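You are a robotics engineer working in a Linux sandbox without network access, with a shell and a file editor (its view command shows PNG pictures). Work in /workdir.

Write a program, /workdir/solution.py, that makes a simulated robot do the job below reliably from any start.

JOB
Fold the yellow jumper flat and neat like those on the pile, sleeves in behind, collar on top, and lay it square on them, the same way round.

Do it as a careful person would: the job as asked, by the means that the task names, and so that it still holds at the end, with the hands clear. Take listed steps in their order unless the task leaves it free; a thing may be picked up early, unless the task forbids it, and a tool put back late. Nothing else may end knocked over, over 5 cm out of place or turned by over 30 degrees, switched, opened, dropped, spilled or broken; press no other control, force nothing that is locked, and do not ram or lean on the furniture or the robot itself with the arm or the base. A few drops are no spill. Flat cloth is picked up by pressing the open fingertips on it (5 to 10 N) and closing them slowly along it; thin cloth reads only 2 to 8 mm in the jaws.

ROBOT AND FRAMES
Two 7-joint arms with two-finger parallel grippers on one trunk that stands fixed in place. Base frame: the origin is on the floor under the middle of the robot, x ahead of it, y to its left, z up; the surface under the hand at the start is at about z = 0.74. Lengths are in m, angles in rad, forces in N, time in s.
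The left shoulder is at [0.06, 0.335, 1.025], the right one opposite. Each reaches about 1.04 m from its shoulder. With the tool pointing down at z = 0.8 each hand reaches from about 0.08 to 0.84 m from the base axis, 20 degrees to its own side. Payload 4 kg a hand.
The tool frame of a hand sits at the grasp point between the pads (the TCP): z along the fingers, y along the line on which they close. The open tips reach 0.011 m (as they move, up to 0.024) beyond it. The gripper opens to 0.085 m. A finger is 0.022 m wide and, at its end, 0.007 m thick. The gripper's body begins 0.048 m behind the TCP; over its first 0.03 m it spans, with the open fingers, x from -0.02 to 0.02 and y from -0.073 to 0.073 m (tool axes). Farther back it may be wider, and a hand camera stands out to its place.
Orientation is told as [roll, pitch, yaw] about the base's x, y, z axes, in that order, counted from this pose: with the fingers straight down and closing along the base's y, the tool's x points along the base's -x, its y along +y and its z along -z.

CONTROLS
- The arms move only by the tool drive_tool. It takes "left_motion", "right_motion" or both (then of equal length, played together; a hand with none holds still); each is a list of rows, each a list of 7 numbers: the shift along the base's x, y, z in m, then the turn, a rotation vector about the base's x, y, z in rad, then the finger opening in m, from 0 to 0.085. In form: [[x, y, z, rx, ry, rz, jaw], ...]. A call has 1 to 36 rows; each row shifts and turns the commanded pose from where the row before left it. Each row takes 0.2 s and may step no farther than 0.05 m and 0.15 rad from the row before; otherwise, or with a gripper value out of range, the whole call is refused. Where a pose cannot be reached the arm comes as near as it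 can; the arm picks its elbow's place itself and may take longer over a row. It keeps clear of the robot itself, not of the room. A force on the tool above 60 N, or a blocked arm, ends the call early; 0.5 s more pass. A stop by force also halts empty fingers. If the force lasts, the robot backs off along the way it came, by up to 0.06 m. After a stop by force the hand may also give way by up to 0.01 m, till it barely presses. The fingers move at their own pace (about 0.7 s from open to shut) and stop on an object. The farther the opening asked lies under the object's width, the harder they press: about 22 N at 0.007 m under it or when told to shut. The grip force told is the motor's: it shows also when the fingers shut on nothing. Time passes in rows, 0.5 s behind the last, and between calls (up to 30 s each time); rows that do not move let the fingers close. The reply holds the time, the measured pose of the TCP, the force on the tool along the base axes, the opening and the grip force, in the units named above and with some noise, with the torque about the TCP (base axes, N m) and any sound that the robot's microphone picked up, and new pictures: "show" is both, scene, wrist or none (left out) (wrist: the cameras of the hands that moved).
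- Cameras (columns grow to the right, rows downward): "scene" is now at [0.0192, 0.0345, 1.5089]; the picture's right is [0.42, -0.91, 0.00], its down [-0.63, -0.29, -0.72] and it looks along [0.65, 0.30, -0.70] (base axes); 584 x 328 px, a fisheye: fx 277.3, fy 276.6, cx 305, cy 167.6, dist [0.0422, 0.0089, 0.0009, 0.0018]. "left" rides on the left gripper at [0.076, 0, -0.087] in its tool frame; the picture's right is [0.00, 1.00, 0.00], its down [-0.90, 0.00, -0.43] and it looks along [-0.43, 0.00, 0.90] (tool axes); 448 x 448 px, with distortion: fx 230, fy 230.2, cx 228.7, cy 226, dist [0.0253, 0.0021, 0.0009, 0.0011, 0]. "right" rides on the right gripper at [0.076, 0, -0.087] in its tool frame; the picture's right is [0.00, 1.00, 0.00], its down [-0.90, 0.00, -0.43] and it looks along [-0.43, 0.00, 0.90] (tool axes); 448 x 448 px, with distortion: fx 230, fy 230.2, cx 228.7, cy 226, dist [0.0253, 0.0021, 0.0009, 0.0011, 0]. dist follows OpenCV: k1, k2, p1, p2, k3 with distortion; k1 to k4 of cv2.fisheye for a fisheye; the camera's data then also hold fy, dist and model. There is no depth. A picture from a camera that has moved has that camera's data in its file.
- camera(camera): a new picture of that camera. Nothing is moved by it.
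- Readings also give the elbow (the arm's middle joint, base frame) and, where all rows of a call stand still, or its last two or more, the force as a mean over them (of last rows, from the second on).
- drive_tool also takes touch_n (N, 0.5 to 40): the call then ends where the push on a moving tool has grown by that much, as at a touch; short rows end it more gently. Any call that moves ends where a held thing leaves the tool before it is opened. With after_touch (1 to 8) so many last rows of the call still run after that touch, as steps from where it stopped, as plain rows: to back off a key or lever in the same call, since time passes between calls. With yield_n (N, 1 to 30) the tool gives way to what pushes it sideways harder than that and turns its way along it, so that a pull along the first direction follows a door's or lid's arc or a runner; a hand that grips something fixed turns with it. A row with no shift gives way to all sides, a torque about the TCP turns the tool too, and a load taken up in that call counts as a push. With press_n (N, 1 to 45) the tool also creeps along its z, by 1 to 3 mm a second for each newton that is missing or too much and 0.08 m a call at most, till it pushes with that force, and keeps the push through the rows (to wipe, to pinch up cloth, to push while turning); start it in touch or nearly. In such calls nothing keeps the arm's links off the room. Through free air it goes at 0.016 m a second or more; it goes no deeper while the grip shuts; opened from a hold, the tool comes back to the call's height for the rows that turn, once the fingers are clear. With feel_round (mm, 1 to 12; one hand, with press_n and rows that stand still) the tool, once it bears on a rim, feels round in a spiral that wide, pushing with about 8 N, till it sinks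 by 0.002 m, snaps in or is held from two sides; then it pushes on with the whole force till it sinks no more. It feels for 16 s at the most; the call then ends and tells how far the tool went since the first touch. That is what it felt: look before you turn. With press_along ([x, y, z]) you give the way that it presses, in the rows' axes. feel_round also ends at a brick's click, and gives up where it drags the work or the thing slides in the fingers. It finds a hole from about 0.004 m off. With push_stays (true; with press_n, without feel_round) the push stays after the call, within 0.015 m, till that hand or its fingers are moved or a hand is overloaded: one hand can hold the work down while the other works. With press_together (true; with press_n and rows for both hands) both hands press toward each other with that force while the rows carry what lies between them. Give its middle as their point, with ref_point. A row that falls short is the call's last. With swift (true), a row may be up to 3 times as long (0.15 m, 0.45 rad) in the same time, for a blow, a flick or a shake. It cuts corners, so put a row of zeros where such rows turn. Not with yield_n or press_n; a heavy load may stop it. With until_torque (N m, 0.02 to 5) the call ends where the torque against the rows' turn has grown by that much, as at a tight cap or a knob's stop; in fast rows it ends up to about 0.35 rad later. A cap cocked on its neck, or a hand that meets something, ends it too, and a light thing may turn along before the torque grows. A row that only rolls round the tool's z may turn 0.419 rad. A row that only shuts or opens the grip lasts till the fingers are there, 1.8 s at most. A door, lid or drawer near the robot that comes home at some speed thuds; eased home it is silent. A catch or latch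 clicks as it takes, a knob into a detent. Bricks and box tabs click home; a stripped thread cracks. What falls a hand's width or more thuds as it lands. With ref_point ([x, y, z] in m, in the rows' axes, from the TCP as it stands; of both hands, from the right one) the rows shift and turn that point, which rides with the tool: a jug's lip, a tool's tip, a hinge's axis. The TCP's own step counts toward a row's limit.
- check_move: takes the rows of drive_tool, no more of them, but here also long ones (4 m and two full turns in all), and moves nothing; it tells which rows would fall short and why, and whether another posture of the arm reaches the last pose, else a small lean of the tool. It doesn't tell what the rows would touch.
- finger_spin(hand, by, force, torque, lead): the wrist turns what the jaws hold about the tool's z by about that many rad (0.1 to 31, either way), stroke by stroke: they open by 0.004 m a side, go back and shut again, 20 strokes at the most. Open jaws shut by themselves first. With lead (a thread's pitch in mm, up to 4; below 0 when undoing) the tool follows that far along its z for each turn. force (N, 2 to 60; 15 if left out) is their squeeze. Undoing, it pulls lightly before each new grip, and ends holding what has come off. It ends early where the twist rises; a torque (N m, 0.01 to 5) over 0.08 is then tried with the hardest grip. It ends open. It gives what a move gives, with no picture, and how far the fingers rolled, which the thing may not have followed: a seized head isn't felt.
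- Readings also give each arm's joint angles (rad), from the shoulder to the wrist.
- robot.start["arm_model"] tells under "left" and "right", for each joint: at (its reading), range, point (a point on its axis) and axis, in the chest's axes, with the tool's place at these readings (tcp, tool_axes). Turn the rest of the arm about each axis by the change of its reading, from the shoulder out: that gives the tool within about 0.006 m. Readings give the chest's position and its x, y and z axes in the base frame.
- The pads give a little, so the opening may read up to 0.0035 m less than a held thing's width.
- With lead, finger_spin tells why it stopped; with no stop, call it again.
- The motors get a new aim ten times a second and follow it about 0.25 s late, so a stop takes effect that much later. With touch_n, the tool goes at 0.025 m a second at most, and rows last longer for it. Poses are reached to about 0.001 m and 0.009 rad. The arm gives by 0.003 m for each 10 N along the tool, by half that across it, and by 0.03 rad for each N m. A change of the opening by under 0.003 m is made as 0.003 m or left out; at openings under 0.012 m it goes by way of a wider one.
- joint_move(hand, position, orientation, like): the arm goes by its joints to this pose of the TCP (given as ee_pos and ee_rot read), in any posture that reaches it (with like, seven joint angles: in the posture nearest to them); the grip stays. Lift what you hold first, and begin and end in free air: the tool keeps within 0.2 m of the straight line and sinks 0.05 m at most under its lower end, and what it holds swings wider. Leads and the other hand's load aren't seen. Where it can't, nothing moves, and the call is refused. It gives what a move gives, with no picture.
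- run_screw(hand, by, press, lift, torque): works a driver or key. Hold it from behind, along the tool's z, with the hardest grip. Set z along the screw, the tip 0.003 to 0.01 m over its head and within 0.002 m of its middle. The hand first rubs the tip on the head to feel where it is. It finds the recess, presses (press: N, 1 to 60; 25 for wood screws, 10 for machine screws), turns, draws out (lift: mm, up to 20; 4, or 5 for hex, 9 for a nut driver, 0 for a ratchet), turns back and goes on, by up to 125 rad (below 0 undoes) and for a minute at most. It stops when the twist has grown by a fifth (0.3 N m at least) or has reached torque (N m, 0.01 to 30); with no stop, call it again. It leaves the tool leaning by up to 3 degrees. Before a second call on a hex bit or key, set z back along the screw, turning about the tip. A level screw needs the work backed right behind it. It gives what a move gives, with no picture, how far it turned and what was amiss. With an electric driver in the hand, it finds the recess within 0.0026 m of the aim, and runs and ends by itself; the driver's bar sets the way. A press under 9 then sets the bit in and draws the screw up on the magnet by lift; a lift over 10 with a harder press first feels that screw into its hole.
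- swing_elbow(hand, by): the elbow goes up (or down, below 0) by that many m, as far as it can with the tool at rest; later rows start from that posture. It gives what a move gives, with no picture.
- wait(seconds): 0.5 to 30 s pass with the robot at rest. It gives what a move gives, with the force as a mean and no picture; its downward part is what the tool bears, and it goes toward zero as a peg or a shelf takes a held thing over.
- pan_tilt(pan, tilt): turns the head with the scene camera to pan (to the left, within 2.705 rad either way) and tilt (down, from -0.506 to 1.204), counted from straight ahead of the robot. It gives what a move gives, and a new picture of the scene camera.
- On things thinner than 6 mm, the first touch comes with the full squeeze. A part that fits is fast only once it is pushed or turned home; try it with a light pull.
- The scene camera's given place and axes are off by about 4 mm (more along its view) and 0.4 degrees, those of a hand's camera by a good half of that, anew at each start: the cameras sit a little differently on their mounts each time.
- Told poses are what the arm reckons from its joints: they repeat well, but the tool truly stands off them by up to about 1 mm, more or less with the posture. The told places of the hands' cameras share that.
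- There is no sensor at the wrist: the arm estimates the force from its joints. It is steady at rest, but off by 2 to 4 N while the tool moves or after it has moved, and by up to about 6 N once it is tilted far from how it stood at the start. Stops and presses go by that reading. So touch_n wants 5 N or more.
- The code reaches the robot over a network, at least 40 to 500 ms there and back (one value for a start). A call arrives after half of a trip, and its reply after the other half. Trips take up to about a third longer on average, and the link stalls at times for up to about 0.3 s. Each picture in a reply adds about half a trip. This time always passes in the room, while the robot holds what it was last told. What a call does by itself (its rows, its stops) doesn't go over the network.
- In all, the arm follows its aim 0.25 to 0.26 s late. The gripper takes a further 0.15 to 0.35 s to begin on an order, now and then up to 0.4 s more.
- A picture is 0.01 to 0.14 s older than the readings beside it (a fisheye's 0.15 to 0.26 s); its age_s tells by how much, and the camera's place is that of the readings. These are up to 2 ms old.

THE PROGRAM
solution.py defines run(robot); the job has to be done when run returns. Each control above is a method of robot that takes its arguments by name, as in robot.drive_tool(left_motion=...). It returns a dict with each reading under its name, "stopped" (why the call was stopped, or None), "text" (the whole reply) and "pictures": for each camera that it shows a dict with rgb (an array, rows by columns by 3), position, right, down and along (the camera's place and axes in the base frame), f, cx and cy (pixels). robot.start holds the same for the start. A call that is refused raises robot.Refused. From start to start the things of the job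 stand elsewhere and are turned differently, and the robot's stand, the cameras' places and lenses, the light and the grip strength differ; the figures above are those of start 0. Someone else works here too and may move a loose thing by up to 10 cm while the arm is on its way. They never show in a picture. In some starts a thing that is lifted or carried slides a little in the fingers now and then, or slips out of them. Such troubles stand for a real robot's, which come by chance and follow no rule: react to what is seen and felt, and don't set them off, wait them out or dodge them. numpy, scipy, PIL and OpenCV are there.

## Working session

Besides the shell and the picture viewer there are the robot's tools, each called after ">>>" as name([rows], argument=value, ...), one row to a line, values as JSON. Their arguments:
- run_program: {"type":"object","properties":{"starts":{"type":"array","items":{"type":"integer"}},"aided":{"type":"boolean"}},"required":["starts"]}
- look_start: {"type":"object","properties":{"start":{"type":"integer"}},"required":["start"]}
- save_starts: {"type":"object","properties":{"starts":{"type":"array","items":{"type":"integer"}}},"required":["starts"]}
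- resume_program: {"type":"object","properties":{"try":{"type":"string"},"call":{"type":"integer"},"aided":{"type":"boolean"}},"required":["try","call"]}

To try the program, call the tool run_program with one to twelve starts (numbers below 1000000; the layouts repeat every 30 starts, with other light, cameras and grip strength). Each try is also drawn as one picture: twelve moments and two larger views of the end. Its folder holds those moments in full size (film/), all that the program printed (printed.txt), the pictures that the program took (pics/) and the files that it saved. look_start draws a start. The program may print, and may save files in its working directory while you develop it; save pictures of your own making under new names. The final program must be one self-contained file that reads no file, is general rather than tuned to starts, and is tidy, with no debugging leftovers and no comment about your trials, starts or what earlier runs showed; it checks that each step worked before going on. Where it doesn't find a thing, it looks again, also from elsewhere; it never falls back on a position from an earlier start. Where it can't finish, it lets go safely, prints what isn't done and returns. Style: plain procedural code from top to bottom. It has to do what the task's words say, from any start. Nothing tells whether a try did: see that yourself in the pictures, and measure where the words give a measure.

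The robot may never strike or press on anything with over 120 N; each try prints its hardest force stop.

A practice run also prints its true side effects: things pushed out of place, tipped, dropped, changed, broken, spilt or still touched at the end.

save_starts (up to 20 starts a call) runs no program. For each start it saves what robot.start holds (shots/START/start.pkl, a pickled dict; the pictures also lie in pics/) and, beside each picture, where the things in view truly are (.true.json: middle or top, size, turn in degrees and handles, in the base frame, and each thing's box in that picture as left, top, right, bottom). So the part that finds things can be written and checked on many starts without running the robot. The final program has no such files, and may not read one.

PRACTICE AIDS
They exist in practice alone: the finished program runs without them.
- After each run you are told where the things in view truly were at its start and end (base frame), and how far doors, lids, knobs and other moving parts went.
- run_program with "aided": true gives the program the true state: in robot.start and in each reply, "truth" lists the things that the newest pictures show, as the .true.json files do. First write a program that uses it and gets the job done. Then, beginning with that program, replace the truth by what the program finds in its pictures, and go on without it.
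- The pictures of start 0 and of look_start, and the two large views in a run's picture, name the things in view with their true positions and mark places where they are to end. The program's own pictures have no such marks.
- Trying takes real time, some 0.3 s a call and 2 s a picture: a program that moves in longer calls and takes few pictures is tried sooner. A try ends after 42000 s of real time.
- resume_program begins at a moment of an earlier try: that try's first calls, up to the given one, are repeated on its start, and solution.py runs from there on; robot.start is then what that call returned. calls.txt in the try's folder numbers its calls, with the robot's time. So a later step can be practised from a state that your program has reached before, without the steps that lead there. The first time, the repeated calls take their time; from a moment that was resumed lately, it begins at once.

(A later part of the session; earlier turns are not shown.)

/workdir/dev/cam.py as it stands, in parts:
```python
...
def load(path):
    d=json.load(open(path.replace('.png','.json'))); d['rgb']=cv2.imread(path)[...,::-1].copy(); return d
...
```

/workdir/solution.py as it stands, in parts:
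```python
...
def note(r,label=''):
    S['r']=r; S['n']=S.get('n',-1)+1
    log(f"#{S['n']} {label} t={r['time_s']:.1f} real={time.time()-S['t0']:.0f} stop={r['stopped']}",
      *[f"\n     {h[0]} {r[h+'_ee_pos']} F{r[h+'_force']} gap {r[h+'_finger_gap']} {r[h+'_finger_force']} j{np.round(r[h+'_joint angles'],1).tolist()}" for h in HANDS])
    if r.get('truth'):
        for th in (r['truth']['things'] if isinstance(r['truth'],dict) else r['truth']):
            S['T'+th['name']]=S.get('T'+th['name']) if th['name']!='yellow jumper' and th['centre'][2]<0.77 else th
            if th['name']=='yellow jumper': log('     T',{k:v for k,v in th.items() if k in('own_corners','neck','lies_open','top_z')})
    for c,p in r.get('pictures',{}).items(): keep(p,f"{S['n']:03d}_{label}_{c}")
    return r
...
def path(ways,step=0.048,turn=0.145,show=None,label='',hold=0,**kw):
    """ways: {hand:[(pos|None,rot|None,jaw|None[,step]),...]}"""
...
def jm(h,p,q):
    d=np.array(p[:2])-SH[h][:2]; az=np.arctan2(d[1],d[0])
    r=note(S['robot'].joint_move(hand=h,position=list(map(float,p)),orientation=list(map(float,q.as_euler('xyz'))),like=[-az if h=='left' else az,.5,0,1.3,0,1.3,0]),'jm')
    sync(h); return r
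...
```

View /workdir/dev/a.png

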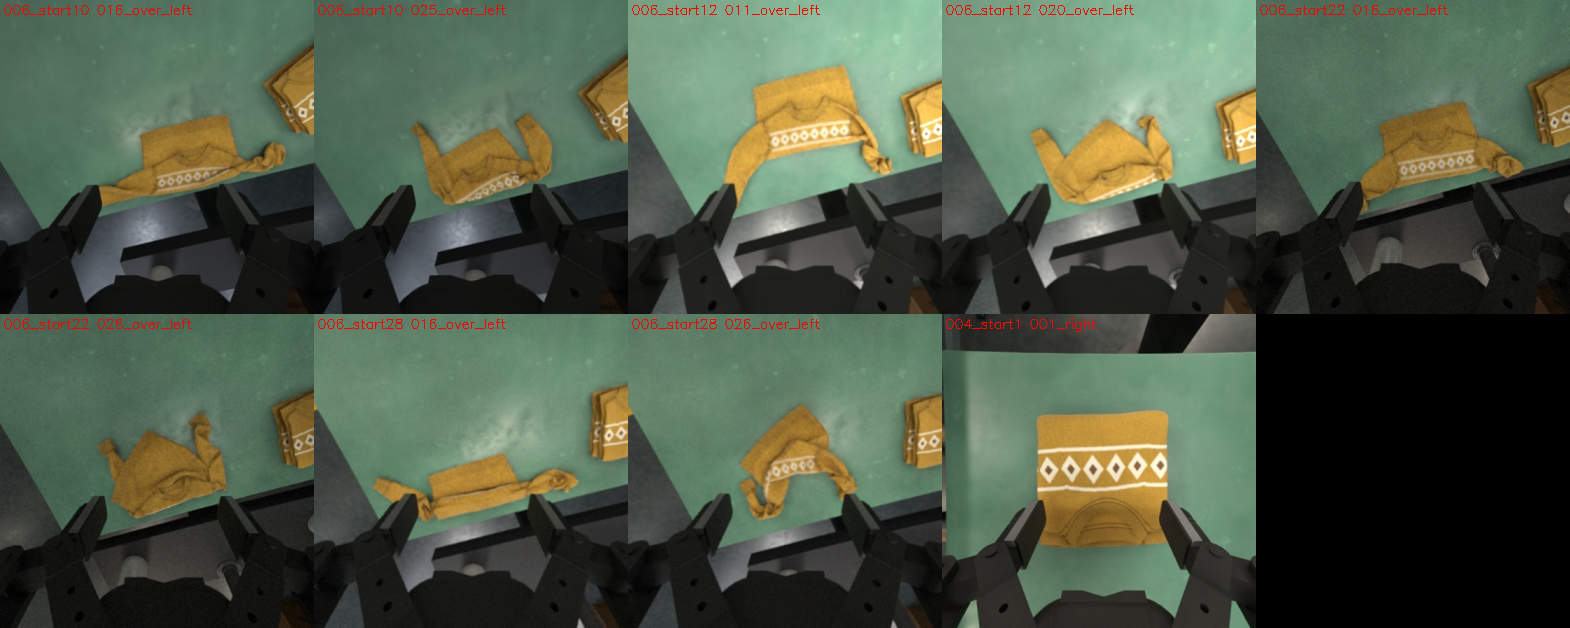

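```bash
mkdir -p /workdir/dev/src; cd /workdir/dev/src
cat > 1_base.py <<'E'
"""Fold the yellow jumper and lay it square on the pile.

The jumper is opened by its cuffs, hung from its hem and laid face down.  Then
its sleeves and sides are folded onto its back, its top half is folded over,
and the packet is carried to the pile.  Every step is checked in a picture.

A frame is a pair (origin, axis) in the table's plane; in it, v runs along the
axis and u to the left of it.  Lengths are in m, angles in rad.
"""
from types import SimpleNamespace

import cv2
import numpy as np
from scipy import ndimage, optimize
from scipy.spatial.transform import Rotation

# The robot
HANDS = ("left", "right")
OTHER = {"left": "right", "right": "left"}
SIGN = {"left": 1, "right": -1}
SHOULDER = {"left": np.array([0.06, 0.335, 1.025]), "right": np.array([0.06, -0.335, 1.025])}
UPPER_ARM, FOREARM, HAND_LENGTH = 0.42, 0.314, 0.3095
CAMERA_MOUNT = np.array([0.076, 0.0, -0.087])
WIDE_OPEN = 0.085
TABLE = 0.7405
TRAVEL = TABLE + 0.14

# The jumper when it lies flat, with v from the collar to the hem
LENGTH, HEM_HALF, CHEST_HALF = 0.345, 0.125, 0.14
ARMHOLE = (0.134, 0.093)
SLEEVE, SLEEVE_SLOPE = 0.27, 0.82
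# A folded jumper: half its side, and how far its band lies from its middle
FOLDED_HALF, BAND_OFFSET = 0.092, 0.015

# Maps of the table, seen from above
CELL = 0.002
CORNER = np.array([0.1, -0.9])
GRID = CORNER + CELL * np.moveaxis(np.mgrid[:525, :1050], 0, -1)
CLOTH, UNSEEN, BARE = 1, 0, -1

job = SimpleNamespace()


class Setback(Exception):
    """A step did not come out as it should."""


# ---------------------------------------------------------------- geometry

def unit(vector):
    return np.asarray(vector, float) / (np.linalg.norm(vector) + 1e-12)


def toward(angle):
    return np.array([np.cos(angle), np.sin(angle)])


def heading(vector):
    return np.arctan2(vector[1], vector[0])


def left_of(vector):
    return np.array([-vector[1], vector[0]])


def wrap(angle):
    return (angle + np.pi) % (2 * np.pi) - np.pi


def at(point, z):
    return np.array([point[0], point[1], z])


def spot(frame, u, v):
    """The point or points of the table at (u, v) in a frame."""
    origin, axis = frame
    return origin + np.multiply.outer(u, left_of(axis)) + np.multiply.outer(v, axis)


def local(frame, points):
    """The coordinates (u, v) of points in a frame."""
    origin, axis = frame
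    return (points - origin) @ left_of(axis), (points - origin) @ axis


def lookup(chart, points, order=0):
    cells = np.moveaxis((points - CORNER) / CELL, -1, 0)
    return ndimage.map_coordinates(chart, cells, order=order, mode="nearest")


def morph(mask, operation, radius):
    size = 2 * int(round(radius / CELL)) + 1
    disc = cv2.getStructuringElement(cv2.MORPH_ELLIPSE, (size, size))
    return cv2.morphologyEx(mask.astype(np.uint8), operation, disc) > 0


def patches(mask, least_area):
    """The connected parts of a mask, the largest first."""
    labels, _ = ndimage.label(mask)
    areas = np.bincount(labels.ravel())[1:] * CELL ** 2
    return [labels == i + 1 for i in np.argsort(-areas) if areas[i] >= least_area]


# ---------------------------------------------------------------- moving the arms

def azimuth(hand, point):
    return heading(point[:2] - SHOULDER[hand][:2])


def distance(hand, points):
    return np.linalg.norm(points[..., :2] - SHOULDER[hand][:2], axis=-1)


def tool_turn(yaw, lean=0.0, lean_yaw=None):
    """The tool with its camera toward yaw and its fingers tipped toward lean_yaw."""
    lean_yaw = yaw if lean_yaw is None else lean_yaw
    tip = Rotation.from_rotvec(lean * np.array([np.sin(lean_yaw), -np.cos(lean_yaw), 0.0]))
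    return tip * Rotation.from_euler("z", np.pi + yaw)


def shortfall(hand, position, lean, lean_yaw):
    """Zero where the arm, elbow up, reaches the pose; else by how much it misses."""
    fingers = np.stack([np.sin(lean) * np.cos(lean_yaw), np.sin(lean) * np.sin(lean_yaw), -np.cos(lean)], -1)
    wrist = position - HAND_LENGTH * fingers - SHOULDER[hand]
    span = np.linalg.norm(wrist, axis=-1)
    bend = np.arccos(np.clip((span ** 2 + FOREARM ** 2 - UPPER_ARM ** 2) / (2 * span * FOREARM), -1, 1))
    rise, swing = np.arcsin(wrist[..., 2] / span) - bend, np.arctan2(wrist[..., 1], wrist[..., 0])
    forearm = np.stack([np.cos(rise) * np.cos(swing), np.cos(rise) * np.sin(swing), np.sin(rise)], -1)
    pitch = np.arccos(np.clip((forearm * fingers).sum(-1), -1, 1))
    return np.maximum(span - 0.71, 0) + np.maximum(0.29 - span, 0) + 0.1 * np.maximum(pitch - 1.8, 0)


def attitude(hand, position, yaw, least_lean=0.0, level=False):
    """The tool turn nearest to upright that reaches a position.

    With level, both fingertips stay at one height, and the yaw gives way instead.
    """
    most_lean = 1.05 if position[2] < TRAVEL else 1.7
    lean, swing = np.meshgrid(np.linspace(least_lean, most_lean, 60),
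                              np.linspace(0, wrap(azimuth(hand, position) - yaw), 40))
    cost = 200 * shortfall(hand, position, lean, yaw + swing) + lean + (1.2 if level else 0.3) * abs(swing)
    best = np.unravel_index(np.argmin(cost), cost.shape)
    return tool_turn(yaw + swing[best] * level, lean[best], yaw + swing[best])


def yaw_of(turn):
    """Where the hand's camera would point if the tool were set upright."""
    x, y, z, w = turn.as_quat()
    return wrap(2 * np.arctan2(z, w) - np.pi)


def nearest_yaw(yaw, wanted):
    """Of the two yaws that close the fingers along one line, the one nearer to wanted."""
    return wanted + wrap(2 * (yaw - wanted)) / 2


def finger_drop(turn, opening):
    """How far the lowest corner of the fingertips lies under the TCP."""
    reach = np.interp(opening, [0, 0.03, 0.045, 0.06, WIDE_OPEN], [0.0242, 0.0238, 0.022, 0.019, 0.011])
    return abs(turn.as_matrix()[2]) @ [0.011, opening / 2 + 0.007, reach]


def take_readings(reply, hands=HANDS):
    """Keep a reply, and go on from the measured pose of the given hands."""
    job.reply = reply
    for hand in hands:
        job.position[hand] = np.array(reply[hand + "_ee_pos"])
        job.turn[hand] = Rotation.from_euler("xyz", reply[hand + "_ee_rot"])


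def move(ways, step=0.048, **options):
    """Drive hands together through waypoints (position, turn, opening); None keeps a value."""
    rows = {hand: [] for hand in ways}
    for points in zip(*ways.values()):
        legs, count = {}, 1
        for hand, (position, turn, opening) in zip(ways, points):
            position = job.position[hand] if position is None else position
            turn = job.turn[hand] if turn is None else turn
            opening = job.opening[hand] if opening is None else opening
            legs[hand] = np.r_[position - job.position[hand], (turn * job.turn[hand].inv()).as_rotvec()]
            job.position[hand], job.turn[hand], job.opening[hand] = position, turn, opening
            needed = max(np.linalg.norm(legs[hand][:3]) / step, np.linalg.norm(legs[hand][3:]) / 0.145)
            count = max(count, int(np.ceil(needed)))
        for hand in ways:
            rows[hand] += [(legs[hand] / count).round(7).tolist() + [float(job.opening[hand])]] * count
    show = options.pop("show", "none")
    total = len(rows[hand])
    for first in range(0, total, 36):
        motions = {hand + "_motion": rows[hand][first:first + 36] for hand in ways}
        reply = job.robot.drive_tool(show=show if first + 36 >= total else "none", **motions, **options)
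        note(reply, ways)  #DEV
        if reply["stopped"]:
            take_readings(reply, ways)
            job.opening.update({hand: rows[hand][first][-1] for hand in ways})
            raise Setback("a move was stopped: %s" % reply["stopped"])
    # Near the table the arm gives under the push, so there the commanded pose is kept.
    take_readings(reply, [hand for hand in ways if job.position[hand][2] > TRAVEL - 0.01
                          or np.linalg.norm(job.position[hand] - reply[hand + "_ee_pos"]) > 0.015])
    return reply


def pose(hand, point, height, yaw, least_lean=0.0, opening=None):
    """A waypoint at a height over a point of the table."""
    position = at(point, TABLE + height)
    return position, attitude(hand, position, yaw, least_lean), opening


def rise(hands):
    """Take low hands straight up to where they can travel."""
    low = [hand for hand in hands if job.position[hand][2] < TRAVEL - 0.01]
    if low:
        move({hand: [(at(job.position[hand], TRAVEL), None, None)] for hand in low})


def park():
    """Put both hands beside the work, out of the cameras' way, in their plain posture."""
    rise(HANDS)
    ways = {}
    for hand in HANDS:
        point = np.array([0.33, SIGN[hand] * np.clip(SIGN[hand] * job.middle[1] + 0.55, 0.5, 0.95)])
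        ways[hand] = [pose(hand, point, 0.32, azimuth(hand, point), 0.1, WIDE_OPEN)]
    if any(np.linalg.norm(job.position[hand] - ways[hand][0][0]) > 0.03 for hand in HANDS):
        move(ways)
    for hand in HANDS:
        joints = job.reply[hand + "_joint angles"]
        if max(abs(joints[2]), abs(joints[4]), abs(joints[6])) > 1.2 or joints[5] < 0:
            set_posture(hand, *ways[hand][0][:2])


def set_posture(hand, position, turn):
    plain = [-SIGN[hand] * azimuth(hand, position), 0.5, 0.0, 1.3, 0.0, 1.3, 0.0]
    try:
        take_readings(job.robot.joint_move(hand=hand, position=position.tolist(), like=plain,
                                           orientation=turn.as_euler("xyz").tolist()), [hand])
        note(job.reply, [hand])  #DEV
    except job.robot.Refused as refusal:
        print("the %s arm keeps its posture: %s" % (hand, refusal))


E
cat > 2_vision.py <<'E'
# ---------------------------------------------------------------- seeing

def project(picture, points):
    """The pixels at which points of the base frame appear."""
    points = points - picture["position"]
    x, y, z = (points @ np.asarray(picture[axis]) for axis in ("right", "down", "along"))
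    k = picture["dist"]
    if picture["model"] == "fisheye":
        radius = np.hypot(x, y) + 1e-12
        angle = np.arctan2(radius, z)
        scale = angle * np.polyval([k[3], k[2], k[1], k[0], 1], angle ** 2) / radius
        a, b, outside = x * scale, y * scale, angle > 1.3
    else:
        x, y = x / np.maximum(z, 1e-3), y / np.maximum(z, 1e-3)
        square = x * x + y * y
        scale = np.polyval([k[4], k[1], k[0], 1], square)
        a = x * scale + 2 * k[2] * x * y + k[3] * (square + 2 * x * x)
        b = y * scale + k[2] * (square + 2 * y * y) + 2 * k[3] * x * y
        outside = (square > 4) | (z < 1e-3)
    pixels = np.stack([a * picture["f"] + picture["cx"], b * picture["fy"] + picture["cy"]], -1)
    return np.where(outside[..., None], -1e4, pixels).astype(np.float32)


def colours(picture, points, z, without_pile=False):
    """The colours seen at a grid of points at height z; black where the picture shows none."""
    rgb = cv2.GaussianBlur(np.ascontiguousarray(picture["rgb"]), (3, 3), 0.7)
    if without_pile:
        corners = spot(job.pile, np.array([1, 1, -1, -1]) * 0.107, np.array([1, -1, -1, 1]) * 0.107)
        box = [at(corner, level) for corner in np.r_[corners, corners + job.pile_foot] for level in (TABLE, job.pile_top)]
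        edges = np.linspace(box, np.roll(box, 2, 0), 8).reshape(-1, 3)
        pixels = project(picture, edges)
        pixels = pixels[pixels[:, 0] > -1e3].astype(np.int32)
        if len(pixels) > 2:
            cv2.fillConvexPoly(rgb, cv2.convexHull(pixels), (0, 0, 0))
    pixels = project(picture, np.concatenate([points, np.broadcast_to(z, points.shape[:-1])[..., None]], -1))
    return cv2.remap(rgb, pixels, None, cv2.INTER_LINEAR).astype(np.float32) + 3


def sort_colours(rgb):
    """CLOTH for yellow, BARE for the table's green, UNSEEN for all else."""
    red, green, blue = np.moveaxis(rgb, -1, 0)
    yellow = (red > 1.06 * green) & (red < 1.9 * green) & (green > 1.45 * blue) & (red > 35)
    table = (green > 1.09 * red) & (green > 0.97 * blue) & (green > 35)
    return yellow.astype(np.int8) - table


def knitwear(rgb):
    """Masks of all yellow knitwear in a view from above, and of the white pattern in it."""
    labels = sort_colours(rgb)
    yellow = morph(labels == CLOTH, cv2.MORPH_OPEN, CELL) & job.table
    knit = morph(yellow, cv2.MORPH_CLOSE, 0.02) & (labels != BARE)
    if not yellow.any():
        return knit, knit
    red, _, blue = np.median(rgb[yellow], 0)
    return knit, knit & (rgb[..., 2] > blue + 0.22 * red) & (rgb[..., 0] > 0.9 * red)


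def find_table(pictures):
    """Map the table's top, and the part of it on which nothing but knitwear lies."""
    labels = np.array([sort_colours(colours(picture, GRID, TABLE)) for picture in pictures])
    tops = patches(morph((labels == BARE).any(0), cv2.MORPH_OPEN, 0.012), 0.15)
    if not tops:
        return False
    hull = np.zeros(GRID.shape[:2], np.uint8)
    cv2.fillConvexPoly(hull, cv2.convexHull(cv2.findNonZero(tops[0].astype(np.uint8))), 1)
    job.table = hull > 0
    job.free = morph(tops[0] | (labels == CLOTH).any(0), cv2.MORPH_CLOSE, 0.02) & job.table
    return True


def find_bands(picture, z):
    """Frames of the straight white bands of folded jumpers; each axis runs across its band."""
    knit, white = knitwear(colours(picture, GRID, z))
    bands = []
    for patch in patches(morph(white, cv2.MORPH_CLOSE, 0.012), 0.003):
        middle, sides, angle = cv2.minAreaRect(GRID[patch].astype(np.float32))
        if 0.14 < max(sides) < 0.21 and 0.03 < min(sides) < 0.08:
            across = np.radians(angle) + (np.pi / 2 if sides[0] > sides[1] else 0)
            bands.append((np.array(middle), toward(across)))
    return bands, knit


def find_cloth(pictures, z=TABLE + 0.004):
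    """Map the loose jumper from pictures, the most exact one first."""
    rgb = colours(pictures[0], GRID, z, True)
    knit, white = knitwear(rgb)
    labels = np.where(knit, CLOTH, np.minimum(sort_colours(rgb), UNSEEN))
    for picture in pictures[1:]:
        unseen = morph(labels == UNSEEN, cv2.MORPH_OPEN, 0.008)
        labels = np.where(unseen, sort_colours(colours(picture, GRID, z, True)), labels)
    near = patches(morph((labels == CLOTH) & job.table, cv2.MORPH_DILATE, 0.01), 0.012)
    if not near:
        return None
    mask = morph(near[0] & (labels == CLOTH), cv2.MORPH_CLOSE, 0.003)
    chart = np.where(mask, CLOTH, np.where(job.table & (labels == UNSEEN), UNSEEN, BARE))
    return SimpleNamespace(mask=mask, points=GRID[mask], white=white & mask, chart=chart, z=z,
                           soft=cv2.GaussianBlur(chart.astype(np.float32), (0, 0), 0.004 / CELL))


def picture_from_above(point, height, yaw_shift=0.0, back=0.0):
    """Look down on a point with the camera of the nearer hand."""
    hand = min(HANDS, key=lambda h: distance(h, point))
    yaw = azimuth(hand, point) + yaw_shift
    for lean in np.arange(0.2, 1.2, 0.05):
        turn = tool_turn(yaw, lean)
        sight = toward(yaw) * np.tan(lean - 0.2) * height
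        position = at(point - sight - back * toward(yaw), TABLE + height) - turn.apply(CAMERA_MOUNT * [-1, 1, -1])
        if shortfall(hand, position, lean, yaw) == 0:
            break
    return move({hand: [(position, turn, WIDE_OPEN), (None, None, None)]}, show="wrist")["pictures"][hand]


def scene_picture(point=None):
    """A picture from the head, which is first turned to a point if one is given."""
    if point is not None:
        tilt = np.clip(np.arctan2(0.77, np.linalg.norm(point)), 0.6, 1.1)
        job.robot.pan_tilt(pan=float(heading(point)), tilt=float(tilt))
    picture = job.robot.camera(camera="scene")["pictures"]["scene"]
    keep(picture, "scene")  #DEV
    return picture


def band_near(picture, z, point):
    """The frame of the band that lies nearest to a point, and the knitwear's mask."""
    bands, knit = find_bands(picture, z)
    bands = [band for band in bands if np.linalg.norm(band[0] - point) < 0.15]
    return min(bands, key=lambda band: np.linalg.norm(band[0] - point), default=None), knit


def measure_pile(point):
    """Measure the pile's height, place and direction from two views of its band."""
    pictures = [picture_from_above(point, 0.38, back=back) for back in (0.1, 0.0)]
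    park()
    bands = [band_near(picture, job.pile_top, point)[0] for picture in pictures]
    if None in bands:
        raise Setback("the pile does not show from above")
    slopes = [(band[0] - picture["position"][:2]) / (picture["position"][2] - job.pile_top)
              for band, picture in zip(bands, pictures)]
    parallax = slopes[0] - slopes[1]
    job.pile_top += np.clip((bands[0][0] - bands[1][0]) @ parallax / (parallax @ parallax), -0.03, 0.06)
    band, knit = band_near(pictures[1], job.pile_top, point)
    if band is None:
        raise Setback("the pile does not show from above")
    u, v = local(band, GRID[knit])
    u, v = (c[(abs(u) < 0.125) & (abs(v) < 0.14)] for c in (u, v))
    # More of the pile lies on the collar's side of the band.
    axis = band[1] * np.sign(v.mean())
    job.pile = (band[0] + BAND_OFFSET * axis, axis)
    job.pile_foot = 3 * (spot(band, u.mean(), v.mean()) - job.pile[0])
    job.side = 1 if axis @ unit(job.pile[0]) > 0 else -1
    u, v = local(job.pile, GRID)
    free = job.free & (np.maximum(abs(u), abs(v)) > FOLDED_HALF + 0.015)
    job.room = CELL * (ndimage.distance_transform_edt(free) - ndimage.distance_transform_edt(~free))
    log("pile", job.pile, "top", job.pile_top, "foot", job.pile_foot)  #DEV


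def survey():
    """Find the table and the pile, looking about until both show."""
    pictures = list(job.robot.start["pictures"].values())
    for hand in HANDS:
        set_posture(hand, np.array([0.42, 0.5 * SIGN[hand], 1.08]), tool_turn(0.0, 0.2))
    for pan in (0.0, 0.7, -0.7):
        view = heading(job.middle) + pan
        pictures += move({hand: [pose(hand, np.array([0.52, 0.4 * SIGN[hand] + 0.3 * pan]), 0.46, 0.0, 0.3, WIDE_OPEN)]
                          for hand in HANDS}, show="wrist")["pictures"].values()
        park()
        pictures.append(scene_picture(0.6 * toward(view)))
        if not find_table(pictures):
            continue
        for picture in pictures[::-1]:
            for band in find_bands(picture, job.pile_top)[0]:
                try:
                    return measure_pile(band[0])
                except Setback as setback:
                    print(setback)
    raise Setback("the table or the pile was not found")


def look(height=0.5, z=TABLE + 0.004):
    """Map the jumper as it lies, and follow the pile if that has been moved."""
    for pan in (0.0, 0.6, -0.6):
        park()
        scene = scene_picture(np.linalg.norm(job.middle) * toward(heading(job.middle) + pan))
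        band, _ = band_near(scene, job.pile_top, job.pile[0])
        if band is not None and np.linalg.norm(band[0] - spot(job.pile, 0, -BAND_OFFSET)) > 0.025:
            measure_pile(band[0])
        cloth = find_cloth([scene], z)
        if cloth is None:
            continue
        job.middle = (cloth.points.min(0) + cloth.points.max(0)) / 2
        cloth = find_cloth([picture_from_above(job.middle, height), scene], z)
        park()
        if cloth is not None:
            draw(cloth)  #DEV
            return cloth
    raise Setback("the jumper was not found")


def edge_along(cloth, start, direction, most=0.4):
    """How far the cloth goes from a point inside it."""
    steps = np.arange(0, most, 0.001)
    outside = lookup(cloth.soft, start + np.outer(steps, direction), 1) < 0.01
    return steps[np.argmax(outside)] if outside.any() else most


def end_of(cloth, tip):
    """The frame of a narrow end of cloth near a point: the middle of its edge, and the way out."""
    for _ in range(2):
        gap = np.linalg.norm(cloth.points - tip, axis=1)
        front, back = cloth.points[gap < 0.04], cloth.points[(gap > 0.04) & (gap < 0.075)]
        axis = unit(front.mean(0) - back.mean(0))
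        u, v = local((tip, axis), front)
        tip = spot((tip, axis), u[v > v.max() - 0.025].mean(), np.percentile(v, 96))
    return tip, axis


def find_tip(cloth):
    """The end of cloth that sticks out farthest from the bulk."""
    bulk = morph(cloth.mask, cv2.MORPH_OPEN, 0.04)
    if bulk.any():
        gap = ndimage.distance_transform_edt(~bulk)[cloth.mask] * CELL
    else:
        gap = np.zeros(len(cloth.points))
    gap += 0.3 * np.linalg.norm(cloth.points - cloth.points.mean(0), axis=1)
    return end_of(cloth, cloth.points[np.argmax(gap)])


def find_hem(cloth):
    """The frame of the hem (its middle, and the way out of the jumper), if it lies open."""
    across, down = np.linspace(-0.11, 0.11, 16), np.linspace(-0.055, -0.012, 8)
    inner = [(u, -0.009) for u in across] + [(s * (HEM_HALF - 0.011), v) for s in (1, -1) for v in down]
    outer = [(u, 0.009) for u in across] + [(s * (HEM_HALF + 0.011), v) for s in (1, -1) for v in down]
    u, v = np.array(inner + outer).T
    weights = np.repeat([CLOTH, BARE], len(inner)) / len(u)

    def fit(origins, angle):
        points = origins[:, None] + spot((np.zeros(2), toward(angle)), u, v)
        return lookup(cloth.soft, points, 1) @ weights

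    rim = GRID[cloth.mask & ~morph(cloth.mask, cv2.MORPH_ERODE, CELL)][::3]
    angles = np.arange(0, 2 * np.pi, 0.09)
    scores = np.array([fit(rim, angle) for angle in angles])
    i, j = np.unravel_index(np.argmax(scores), scores.shape)
    guess = np.r_[rim[j], angles[i]]
    best = optimize.minimize(lambda p: -fit(p[None, :2], p[2])[0], guess, method="Nelder-Mead",
                             options={"initial_simplex": np.vstack([guess, guess + np.diag([0.005, 0.005, 0.04])])})
    log("hem", best.x, "score", -best.fun)  #DEV
    return (best.x[:2], toward(best.x[2])) if -best.fun > 0.62 else None


def find_body(cloth, hem):
    """The frame of the body (the collar's top, and the way to the hem) and its length."""
    levels = np.linspace(-0.16, -0.05, 12)
    sides = np.array([[edge_along(cloth, spot(hem, 0, v), s * left_of(hem[1])) for s in (1, -1)] for v in levels])
    plain = abs(sides.sum(1) - 2 * HEM_HALF - 0.01) < 0.025
    axis, middle = hem[1], spot(hem, 0, -0.1)
    if plain.sum() >= 6:
        slope, offset = np.polyfit(levels[plain] + 0.1, (sides[plain, 0] - sides[plain, 1]) / 2, 1)
        axis, middle = toward(heading(axis) + slope / 2), spot(hem, offset, -0.1)
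    ends = [[edge_along(cloth, spot((middle, axis), u, 0), s * axis) for u in np.linspace(-0.045, 0.045, 7)]
            for s in (-1, 1)]
    above, below = np.median(ends, 1)
    return (middle - above * axis, axis), above + below


def find_cuff(cloth, body, side):
    """The frame of the cuff on one side of the body, if its sleeve lies out."""
    u, v = local(body, cloth.points)
    beside = (side * u > 0.02) & ((side * u > CHEST_HALF + 0.012) | (v < -0.02))
    gap = np.hypot(side * u - ARMHOLE[0], v - ARMHOLE[1]) * beside
    return end_of(cloth, cloth.points[np.argmax(gap)]) if gap.max() > 0.17 else None


def shift_seen(picture, cloth, point):
    """How far the cloth around a point lies from where it was mapped."""
    window = point + CELL * np.moveaxis(np.mgrid[-25:26, -25:26], 0, -1)
    labels = sort_colours(colours(picture, window, cloth.z, True)).astype(np.float32)
    mapped = lookup(cloth.soft, point + CELL * np.moveaxis(np.mgrid[-37:38, -37:38], 0, -1), 1)
    shifts = -CELL * np.moveaxis(np.mgrid[-12:13, -12:13], 0, -1)
    agreement = cv2.matchTemplate(mapped, labels, cv2.TM_CCORR) / max(abs(labels).sum(), 1)
    best = np.unravel_index(np.argmax(agreement - 2 * np.linalg.norm(shifts, axis=-1)), agreement.shape)
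    log("shift", shifts[best], "agreement", agreement[best])  #DEV
    if agreement[best] < 0.5 or (labels == CLOTH).sum() < 30:
        raise Setback("the jumper is not where it was seen")
    return shifts[best]


# ---------------------------------------------------------------- choosing places

def arm_gap(left, right):
    """How far each hand keeps from the other arm, seen from above; zero if the arms cross."""
    gaps = []
    for hand, own, other in (("left", left, right), ("right", right, left)):
        arm = (own - SHOULDER[hand][:2]) / distance(hand, own)[..., None]
        offset = other - own
        beyond = (arm * offset).sum(-1)
        beside = SIGN[hand] * (arm[..., 1] * offset[..., 0] - arm[..., 0] * offset[..., 1])
        gaps.append(np.hypot(np.maximum(beyond, 0), np.maximum(beside, 0)))
    return np.minimum(*gaps)


def strain(hand, points):
    """Grows steeply as points near the end of the arm's reach or the robot's trunk."""
    reach = distance(hand, points)
    return (np.maximum(reach - 0.6, 0) / 0.3) ** 3 + (np.maximum(reach - 0.93, 0) / 0.02) ** 2 \
        + (np.maximum(0.3 - reach, 0) / 0.05) ** 2


def choose_place(footprint, holds, sides, wanted_axis=None):
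    """The frame in which a piece of work lies on free table and is easiest to reach.

    footprint lists the points (u, v) that the cloth covers.  holds lists the
    pairs of points that the left and the right hand go to (None for a hand that
    stays away); sides says whether their u counts as given (1) or mirrored (-1).
    """
    origins = GRID[::8, ::8][job.table[::8, ::8]]
    best = (np.inf,)
    for side in sides:
        for angle in np.arange(0, 2 * np.pi, np.pi / 24):
            frames = (origins, toward(angle))
            cost = sum((np.maximum(0.045 - lookup(job.room, spot(frames, *uv)), 0) / 0.035) ** 2 for uv in footprint)
            for pair in holds:
                points = {hand: spot(frames, side * uv[0], uv[1]) for hand, uv in zip(HANDS, pair) if uv}
                cost = cost + sum(strain(hand, point) for hand, point in points.items())
                if len(points) == 2:
                    cost = cost + (np.maximum(0.13 - arm_gap(*points.values()), 0) / 0.03) ** 2
            if wanted_axis is not None:
                cost = cost + 0.3 * wrap(angle - heading(wanted_axis)) ** 2
            if cost.min() < best[0]:
                best = (cost.min(), (origins[np.argmin(cost)], toward(angle)), side)
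    log("place", best)  #DEV
    return best[1:]


def both_sides(*points):
    return [(s * u, v) for u, v in points for s in (1, -1)]


def pairs(*points):
    return [((u, v), (-u, v)) for u, v in points]


E
cat > 0_dev.py <<'E'
import time, json, sys  #DEV
np.set_printoptions(precision=3, suppress=True)  #DEV
DEV = SimpleNamespace(t0=time.time(), n=0, V={})  #DEV
def log(*a): print(*[round(x, 4) if isinstance(x, float) else x for x in a], file=open('log.txt', 'a'))  #DEV
def caller(): return next((f for f in (sys._getframe(i).f_code.co_name for i in range(2, 7)) if f not in ('move', 'note', 'keep', 'carry', 'rise', 'scene_picture', 'picture_from_above', '<listcomp>', '<dictcomp>')), '')  #DEV
def keep(p, label):  #DEV
    DEV.n += 1; name = '%03d_%s_%s' % (DEV.n, caller(), label); log('  pic', name)  #DEV
    cv2.imwrite(name + '.png', np.ascontiguousarray(p['rgb'][..., ::-1]))  #DEV
    json.dump({k: (v.tolist() if hasattr(v, 'tolist') else v) for k, v in p.items() if k != 'rgb'}, open(name + '.json', 'w'))  #DEV
def note(r, hands):  #DEV
    log('%s t=%.1f real=%.0f %s' % (caller(), r['time_s'], time.time() - DEV.t0, r['stopped'] or ''), *['| %s %s err %.3f F%s gap %.1f/%.0f j%s' % (h[0], np.array(r[h + '_ee_pos']), np.linalg.norm(job.position[h] - r[h + '_ee_pos']), np.round(r[h + '_force']).astype(int).tolist(), 1000 * r[h + '_finger_gap'], r[h + '_finger_force'], np.round(r[h + '_joint angles'], 1).tolist()) for h in hands], *[l for l in r['text'].split('\n') if 'short' in l or 'sound' in l or 'thud' in l])  #DEV
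    for c, p in r.get('pictures', {}).items(): keep(p, c)  #DEV
def draw(cloth):  #DEV
    np.savez_compressed('%03d_cloth' % DEV.n, mask=cloth.mask, chart=cloth.chart.astype(np.int8), white=cloth.white)  #DEV
def snap(label): keep(job.robot.camera(camera='scene')['pictures']['scene'], label)  #DEV
E
cd /workdir; cat > dev/build.py <<'E'
import sys,glob,re
src=''.join(open(f).read() for f in sorted(glob.glob('/workdir/dev/src/[1-9]_*.py')))
if len(sys.argv)>1 and sys.argv[1]=='final':
    src=''.join(l for l in src.splitlines(True) if not l.rstrip().endswith('#DEV'))
else:
    src=src.replace('job = SimpleNamespace()\n','job = SimpleNamespace()\n'+open('/workdir/dev/src/0_dev.py').read(),1)
open(sys.argv[2] if len(sys.argv)>2 else '/workdir/solution.py','w').write(src)
E
python3 dev/build.py dev dev/sol.py; cat > dev/t1.py <<'E'
import sys,pickle,glob,json; sys.path.insert(0,'/workdir/dev')
from sol import *
import sol; sol.log=lambda *a:None
ims=[]
for i in range(30):
    s=pickle.load(open(f'/workdir/shots/{i}/start.pkl','rb')); P=list(s['pictures'].values())
    t=json.load(open(glob.glob(f'/workdir/shots/{i}/pics/*scene.true.json')[0])); t=t['things'] if isinstance(t,dict) else t
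    h=[x for x in t if x['name']=='yellow jumper'][0]; p=max([x for x in t if 'folded' in x['name']],key=lambda x:x['centre'][2])
    ok=find_table(P); ax=toward(np.radians(p['yaw']+90)); tb=np.array(p['centre'][:2])-.015*ax
    out=[]
    for pic in P:
        for b in find_bands(pic,.791)[0]: out.append((pic['model'][0],np.round(local((tb,ax),b[0]),3).tolist(),round(np.degrees(wrap(2*(heading(b[1])-heading(ax)))/2),1)))
    job.pile=(np.array(p['centre'][:2]),ax); job.pile_top=.791; job.pile_foot=np.zeros(2)
    c=find_cloth([s['pictures']['scene']]); 
    im=colours(s['pictures']['scene'],GRID,TABLE).clip(0,255).astype(np.uint8); im[~job.table]//=3; im[job.table&~job.free]=(255,0,0)
    if c is not None:
        tip=find_tip(c); im[c.mask&~morph(c.mask,cv2.MORPH_ERODE,.004)]=(0,0,255); q=((tip[0]-CORNER)/CELL).astype(int); cv2.circle(im,(q[1],q[0]),7,(255,0,255),-1)
        out.append(('tip',np.round(tip[0]-np.array(h['own_corners'][1][:2]),3).tolist(), round(np.degrees(heading(tip[0]-c.points.mean(0))))))
    print(i,ok,out); im=cv2.resize(im[::-1,::-1],None,fx=.3,fy=.3,interpolation=cv2.INTER_AREA); cv2.putText(im,str(i),(3,14),0,.5,(255,255,0),1); ims.append(im)
cv2.imwrite('/workdir/dev/a.png',np.vstack([np.hstack(ims[i:i+5]) for i in range(0,30,5)])[...,::-1])
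E
time python3 dev/t1.py | sed 's/np.float64//g'
```

```text
0 True [('f', [0.017, -0.001], (1.4)), ('r', [0.003, -0.012], (1.7)), ('tip', [-0.015, 0.0], -63)]
1 True [('tip', [-0.165, 0.074], -165)]
2 True [('r', [0.006, -0.008], (0.5)), ('tip', [-0.191, 0.001], -149)]
3 True [('f', [0.005, 0.004], (1.0)), ('r', [-0.003, -0.004], (0.2)), ('tip', [-0.006, -0.005], -56)]
4 True [('f', [-0.0, -0.01], (-0.6)), ('r', [0.005, -0.005], (0.3)), ('tip', [-0.023, -0.008], -76)]
5 True [('r', [0.008, 0.003], (-6.0)), ('tip', [0.015, 0.009], 135)]
6 True [('f', [0.007, 0.002], (-2.4)), ('tip', [-0.002, -0.012], -42)]
7 True [('f', [0.014, -0.013], (-0.8)), ('r', [0.015, -0.006], (-0.2)), ('tip', [-0.178, 0.064], -164)]
8 True [('f', [0.023, -0.007], (0.2)), ('r', [0.024, -0.002], (2.7)), ('tip', [-0.189, 0.022], -148)]
9 True [('f', [0.007, -0.004], (0.7)), ('r', [-0.009, -0.004], (-0.3)), ('r', [0.01, -0.001], (-0.0)), ('tip', [-0.015, 0.003], -67)]
10 True [('f', [0.011, -0.003], (-3.3)), ('r', [0.015, -0.003], (-0.0)), ('tip', [-0.014, -0.009], -79)]
11 True [('f', [0.004, -0.001], (1.0)), ('r', [0.004, -0.003], (1.0)), ('tip', [-0.014, -0.002], -80)]
12 True [('f', [0.011, -0.008], (-2.7)), ('r', [0.004, 0.001], (0.1)), ('tip', [-0.017, -0.006], -80)]
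13 True [('f', [0.011, -0.002], (2.9)), ('r', [-0.004, -0.005], (-0.1)), ('tip', [-0.008, -0.007], -28)]
14 True [('r', [0.366, 0.113], (-50.0)), ('tip', [0.017, 0.011], 143)]
15 True [('f', [0.033, 0.005], (5.5)), ('r', [0.002, -0.008], (1.1)), ('tip', [-0.01, 0.002], -69)]
16 True [('f', [0.017, -0.007], (-1.2)), ('r', [0.01, -0.002], (-0.4)), ('tip', [-0.185, 0.007], -146)]
17 True [('tip', [0.006, 0.019], 154)]
18 True [('f', [0.012, -0.003], (-0.2)), ('r', [0.004, -0.007], (-0.6)), ('tip', [-0.009, -0.007], -45)]
19 True [('f', [0.0, 0.004], (-0.3)), ('r', [0.013, -0.002], (-1.3)), ('tip', [-0.17, 0.047], -161)]
20 True [('f', [0.017, 0.002], (-1.5)), ('r', [0.012, -0.005], (-0.6)), ('tip', [-0.012, -0.004], -51)]
21 True [('f', [0.017, -0.002], (-0.6)), ('r', [0.019, -0.004], (-0.2)), ('tip', [-0.014, -0.004], -69)]
22 True [('f', [0.01, -0.007], (-0.3)), ('r', [0.008, -0.002], (-3.7)), ('tip', [-0.016, -0.009], -58)]
23 True [('r', [0.012, -0.009], (1.3)), ('tip', [-0.016, -0.0], -75)]
24 True [('f', [0.019, 0.006], (-0.2)), ('r', [0.023, -0.002], (3.0)), ('tip', [-0.172, 0.027], -153)]
25 True [('f', [0.006, -0.002], (-1.7)), ('r', [0.013, -0.003], (-0.0)), ('tip', [-0.005, -0.014], -41)]
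26 True [('r', [-0.001, -0.007], (-0.7)), ('tip', [-0.186, -0.014], -140)]
27 True [('f', [0.01, -0.004], (2.1)), ('r', [0.006, -0.001], (0.9)), ('tip', [-0.016, -0.002], -75)]
28 True [('f', [0.008, -0.011], (-0.9)), ('r', [0.002, -0.007], (0.0)), ('tip', [-0.187, 0.04], -156)]
29 True [('f', [0.006, -0.0], (0.1)), ('r', [0.014, -0.003], (0.9)), ('tip', [-0.013, -0.007], -79)]
real	0m12.899s
user	0m10.256s
sys	0m2.246s
```

View /workdir/dev/a.png

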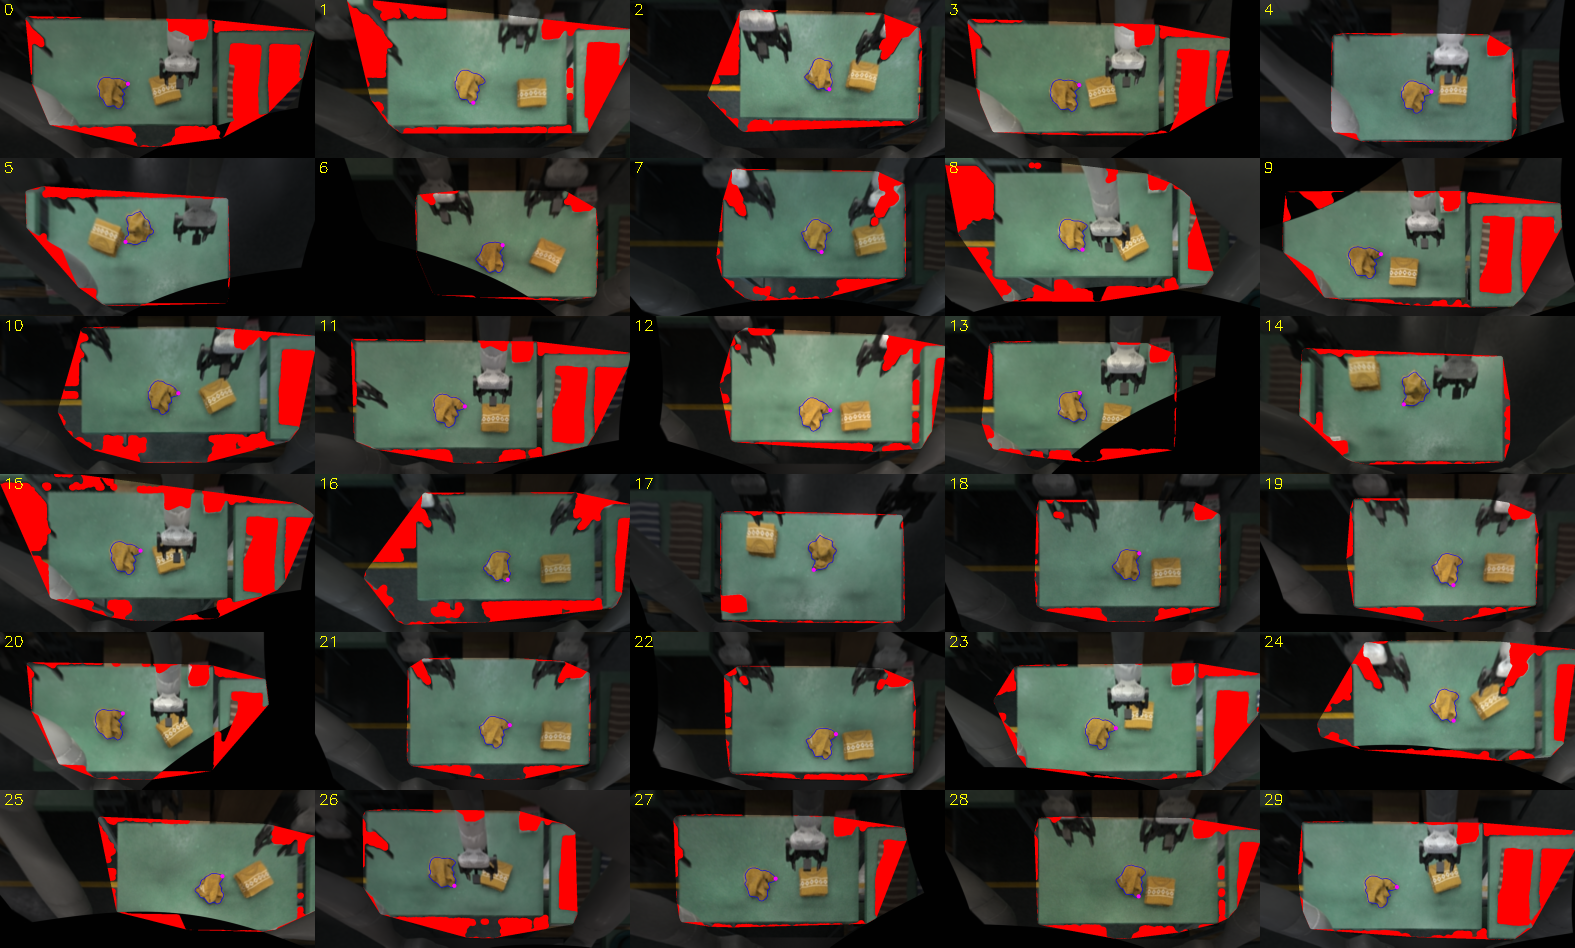

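```bash
cd /workdir; cat > dev/t2.py <<'E'
import sys,pickle,glob,json; sys.path.insert(0,'/workdir/dev')
from sol import *
ims=[]
for i in range(30):
    s=pickle.load(open(f'/workdir/shots/{i}/start.pkl','rb'))
    t=json.load(open(glob.glob(f'/workdir/shots/{i}/pics/*scene.true.json')[0])); t=t['things'] if isinstance(t,dict) else t
    h=[x for x in t if x['name']=='yellow jumper'][0]; c=np.array(h['centre'][:2])
    for k in HANDS:
        p=s['pictures'][k]
        if np.linalg.norm(p['position'][:2]-c)<0.2:
            W=c+0.001*np.moveaxis(np.mgrid[150:-150:-1,150:-150:-1],0,-1)
            im=(colours(p,W,TABLE+.01)*1.2).clip(0,255).astype(np.uint8)
            for j,q in enumerate(h['own_corners']+[h['neck']]):
                q=(c-np.array(q[:2]))*1000+150; cv2.putText(im,'01234'[j],(int(q[1])-4,int(q[0])+4),0,.45,(0,0,255),1)
            cv2.putText(im,f'{i} {k}',(3,14),0,.5,(255,255,0),1); ims.append(im)
print(len(ims)); ims=ims[:10]
cv2.imwrite('/workdir/dev/a.png',np.vstack([np.hstack(ims[i:i+5]) for i in range(0,10,5)])[...,::-1])
E
python3 dev/t2.py
```

```text
6Traceback (most recent call last):
  File "/workdir/dev/t2.py", line 17, in <module>
    cv2.imwrite('/workdir/dev/a.png',np.vstack([np.hstack(ims[i:i+5]) for i in range(0,10,5)])[...,::-1])
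                                     ~~~~~~~~~^^^^^^^^^^^^^^^^^^^^^^^^^^^^^^^^^^^^^^^^^^^^^^^^
    return _nx.concatenate(arrs, 0, dtype=dtype, casting=casting)
           ~~~~~~~~~~~~~~~^^^^^^^^^^^^^^^^^^^^^^^^^^^^^^^^^^^^^^^
ValueError: all the input array dimensions except for the concatenation axis must match exactly, but along dimension 1, the array at index 0 has size 1500 and the array at index 1 has size 300
```

View /workdir/dev/a.png

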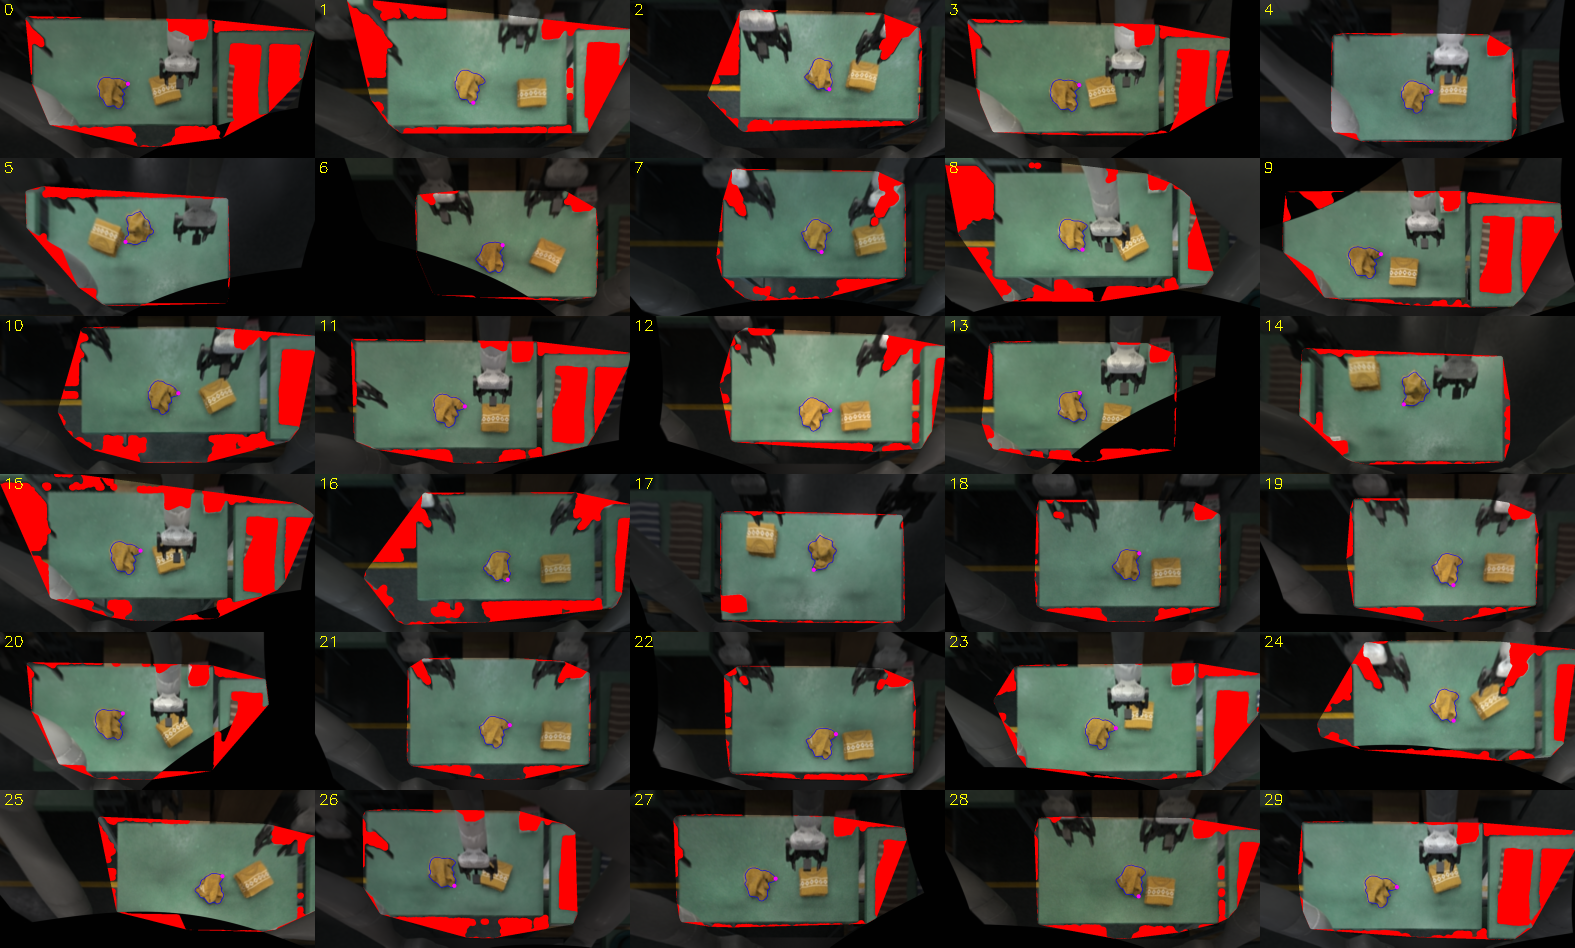

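```bash
cd /workdir; sed -i 's/for i in range(0,10,5)/for i in (0,3)/; s/ims\[i:i+5\]/ims[i:i+3]/' dev/t2.py; python3 dev/t2.py && echo ok
```

```text
6
ok
```

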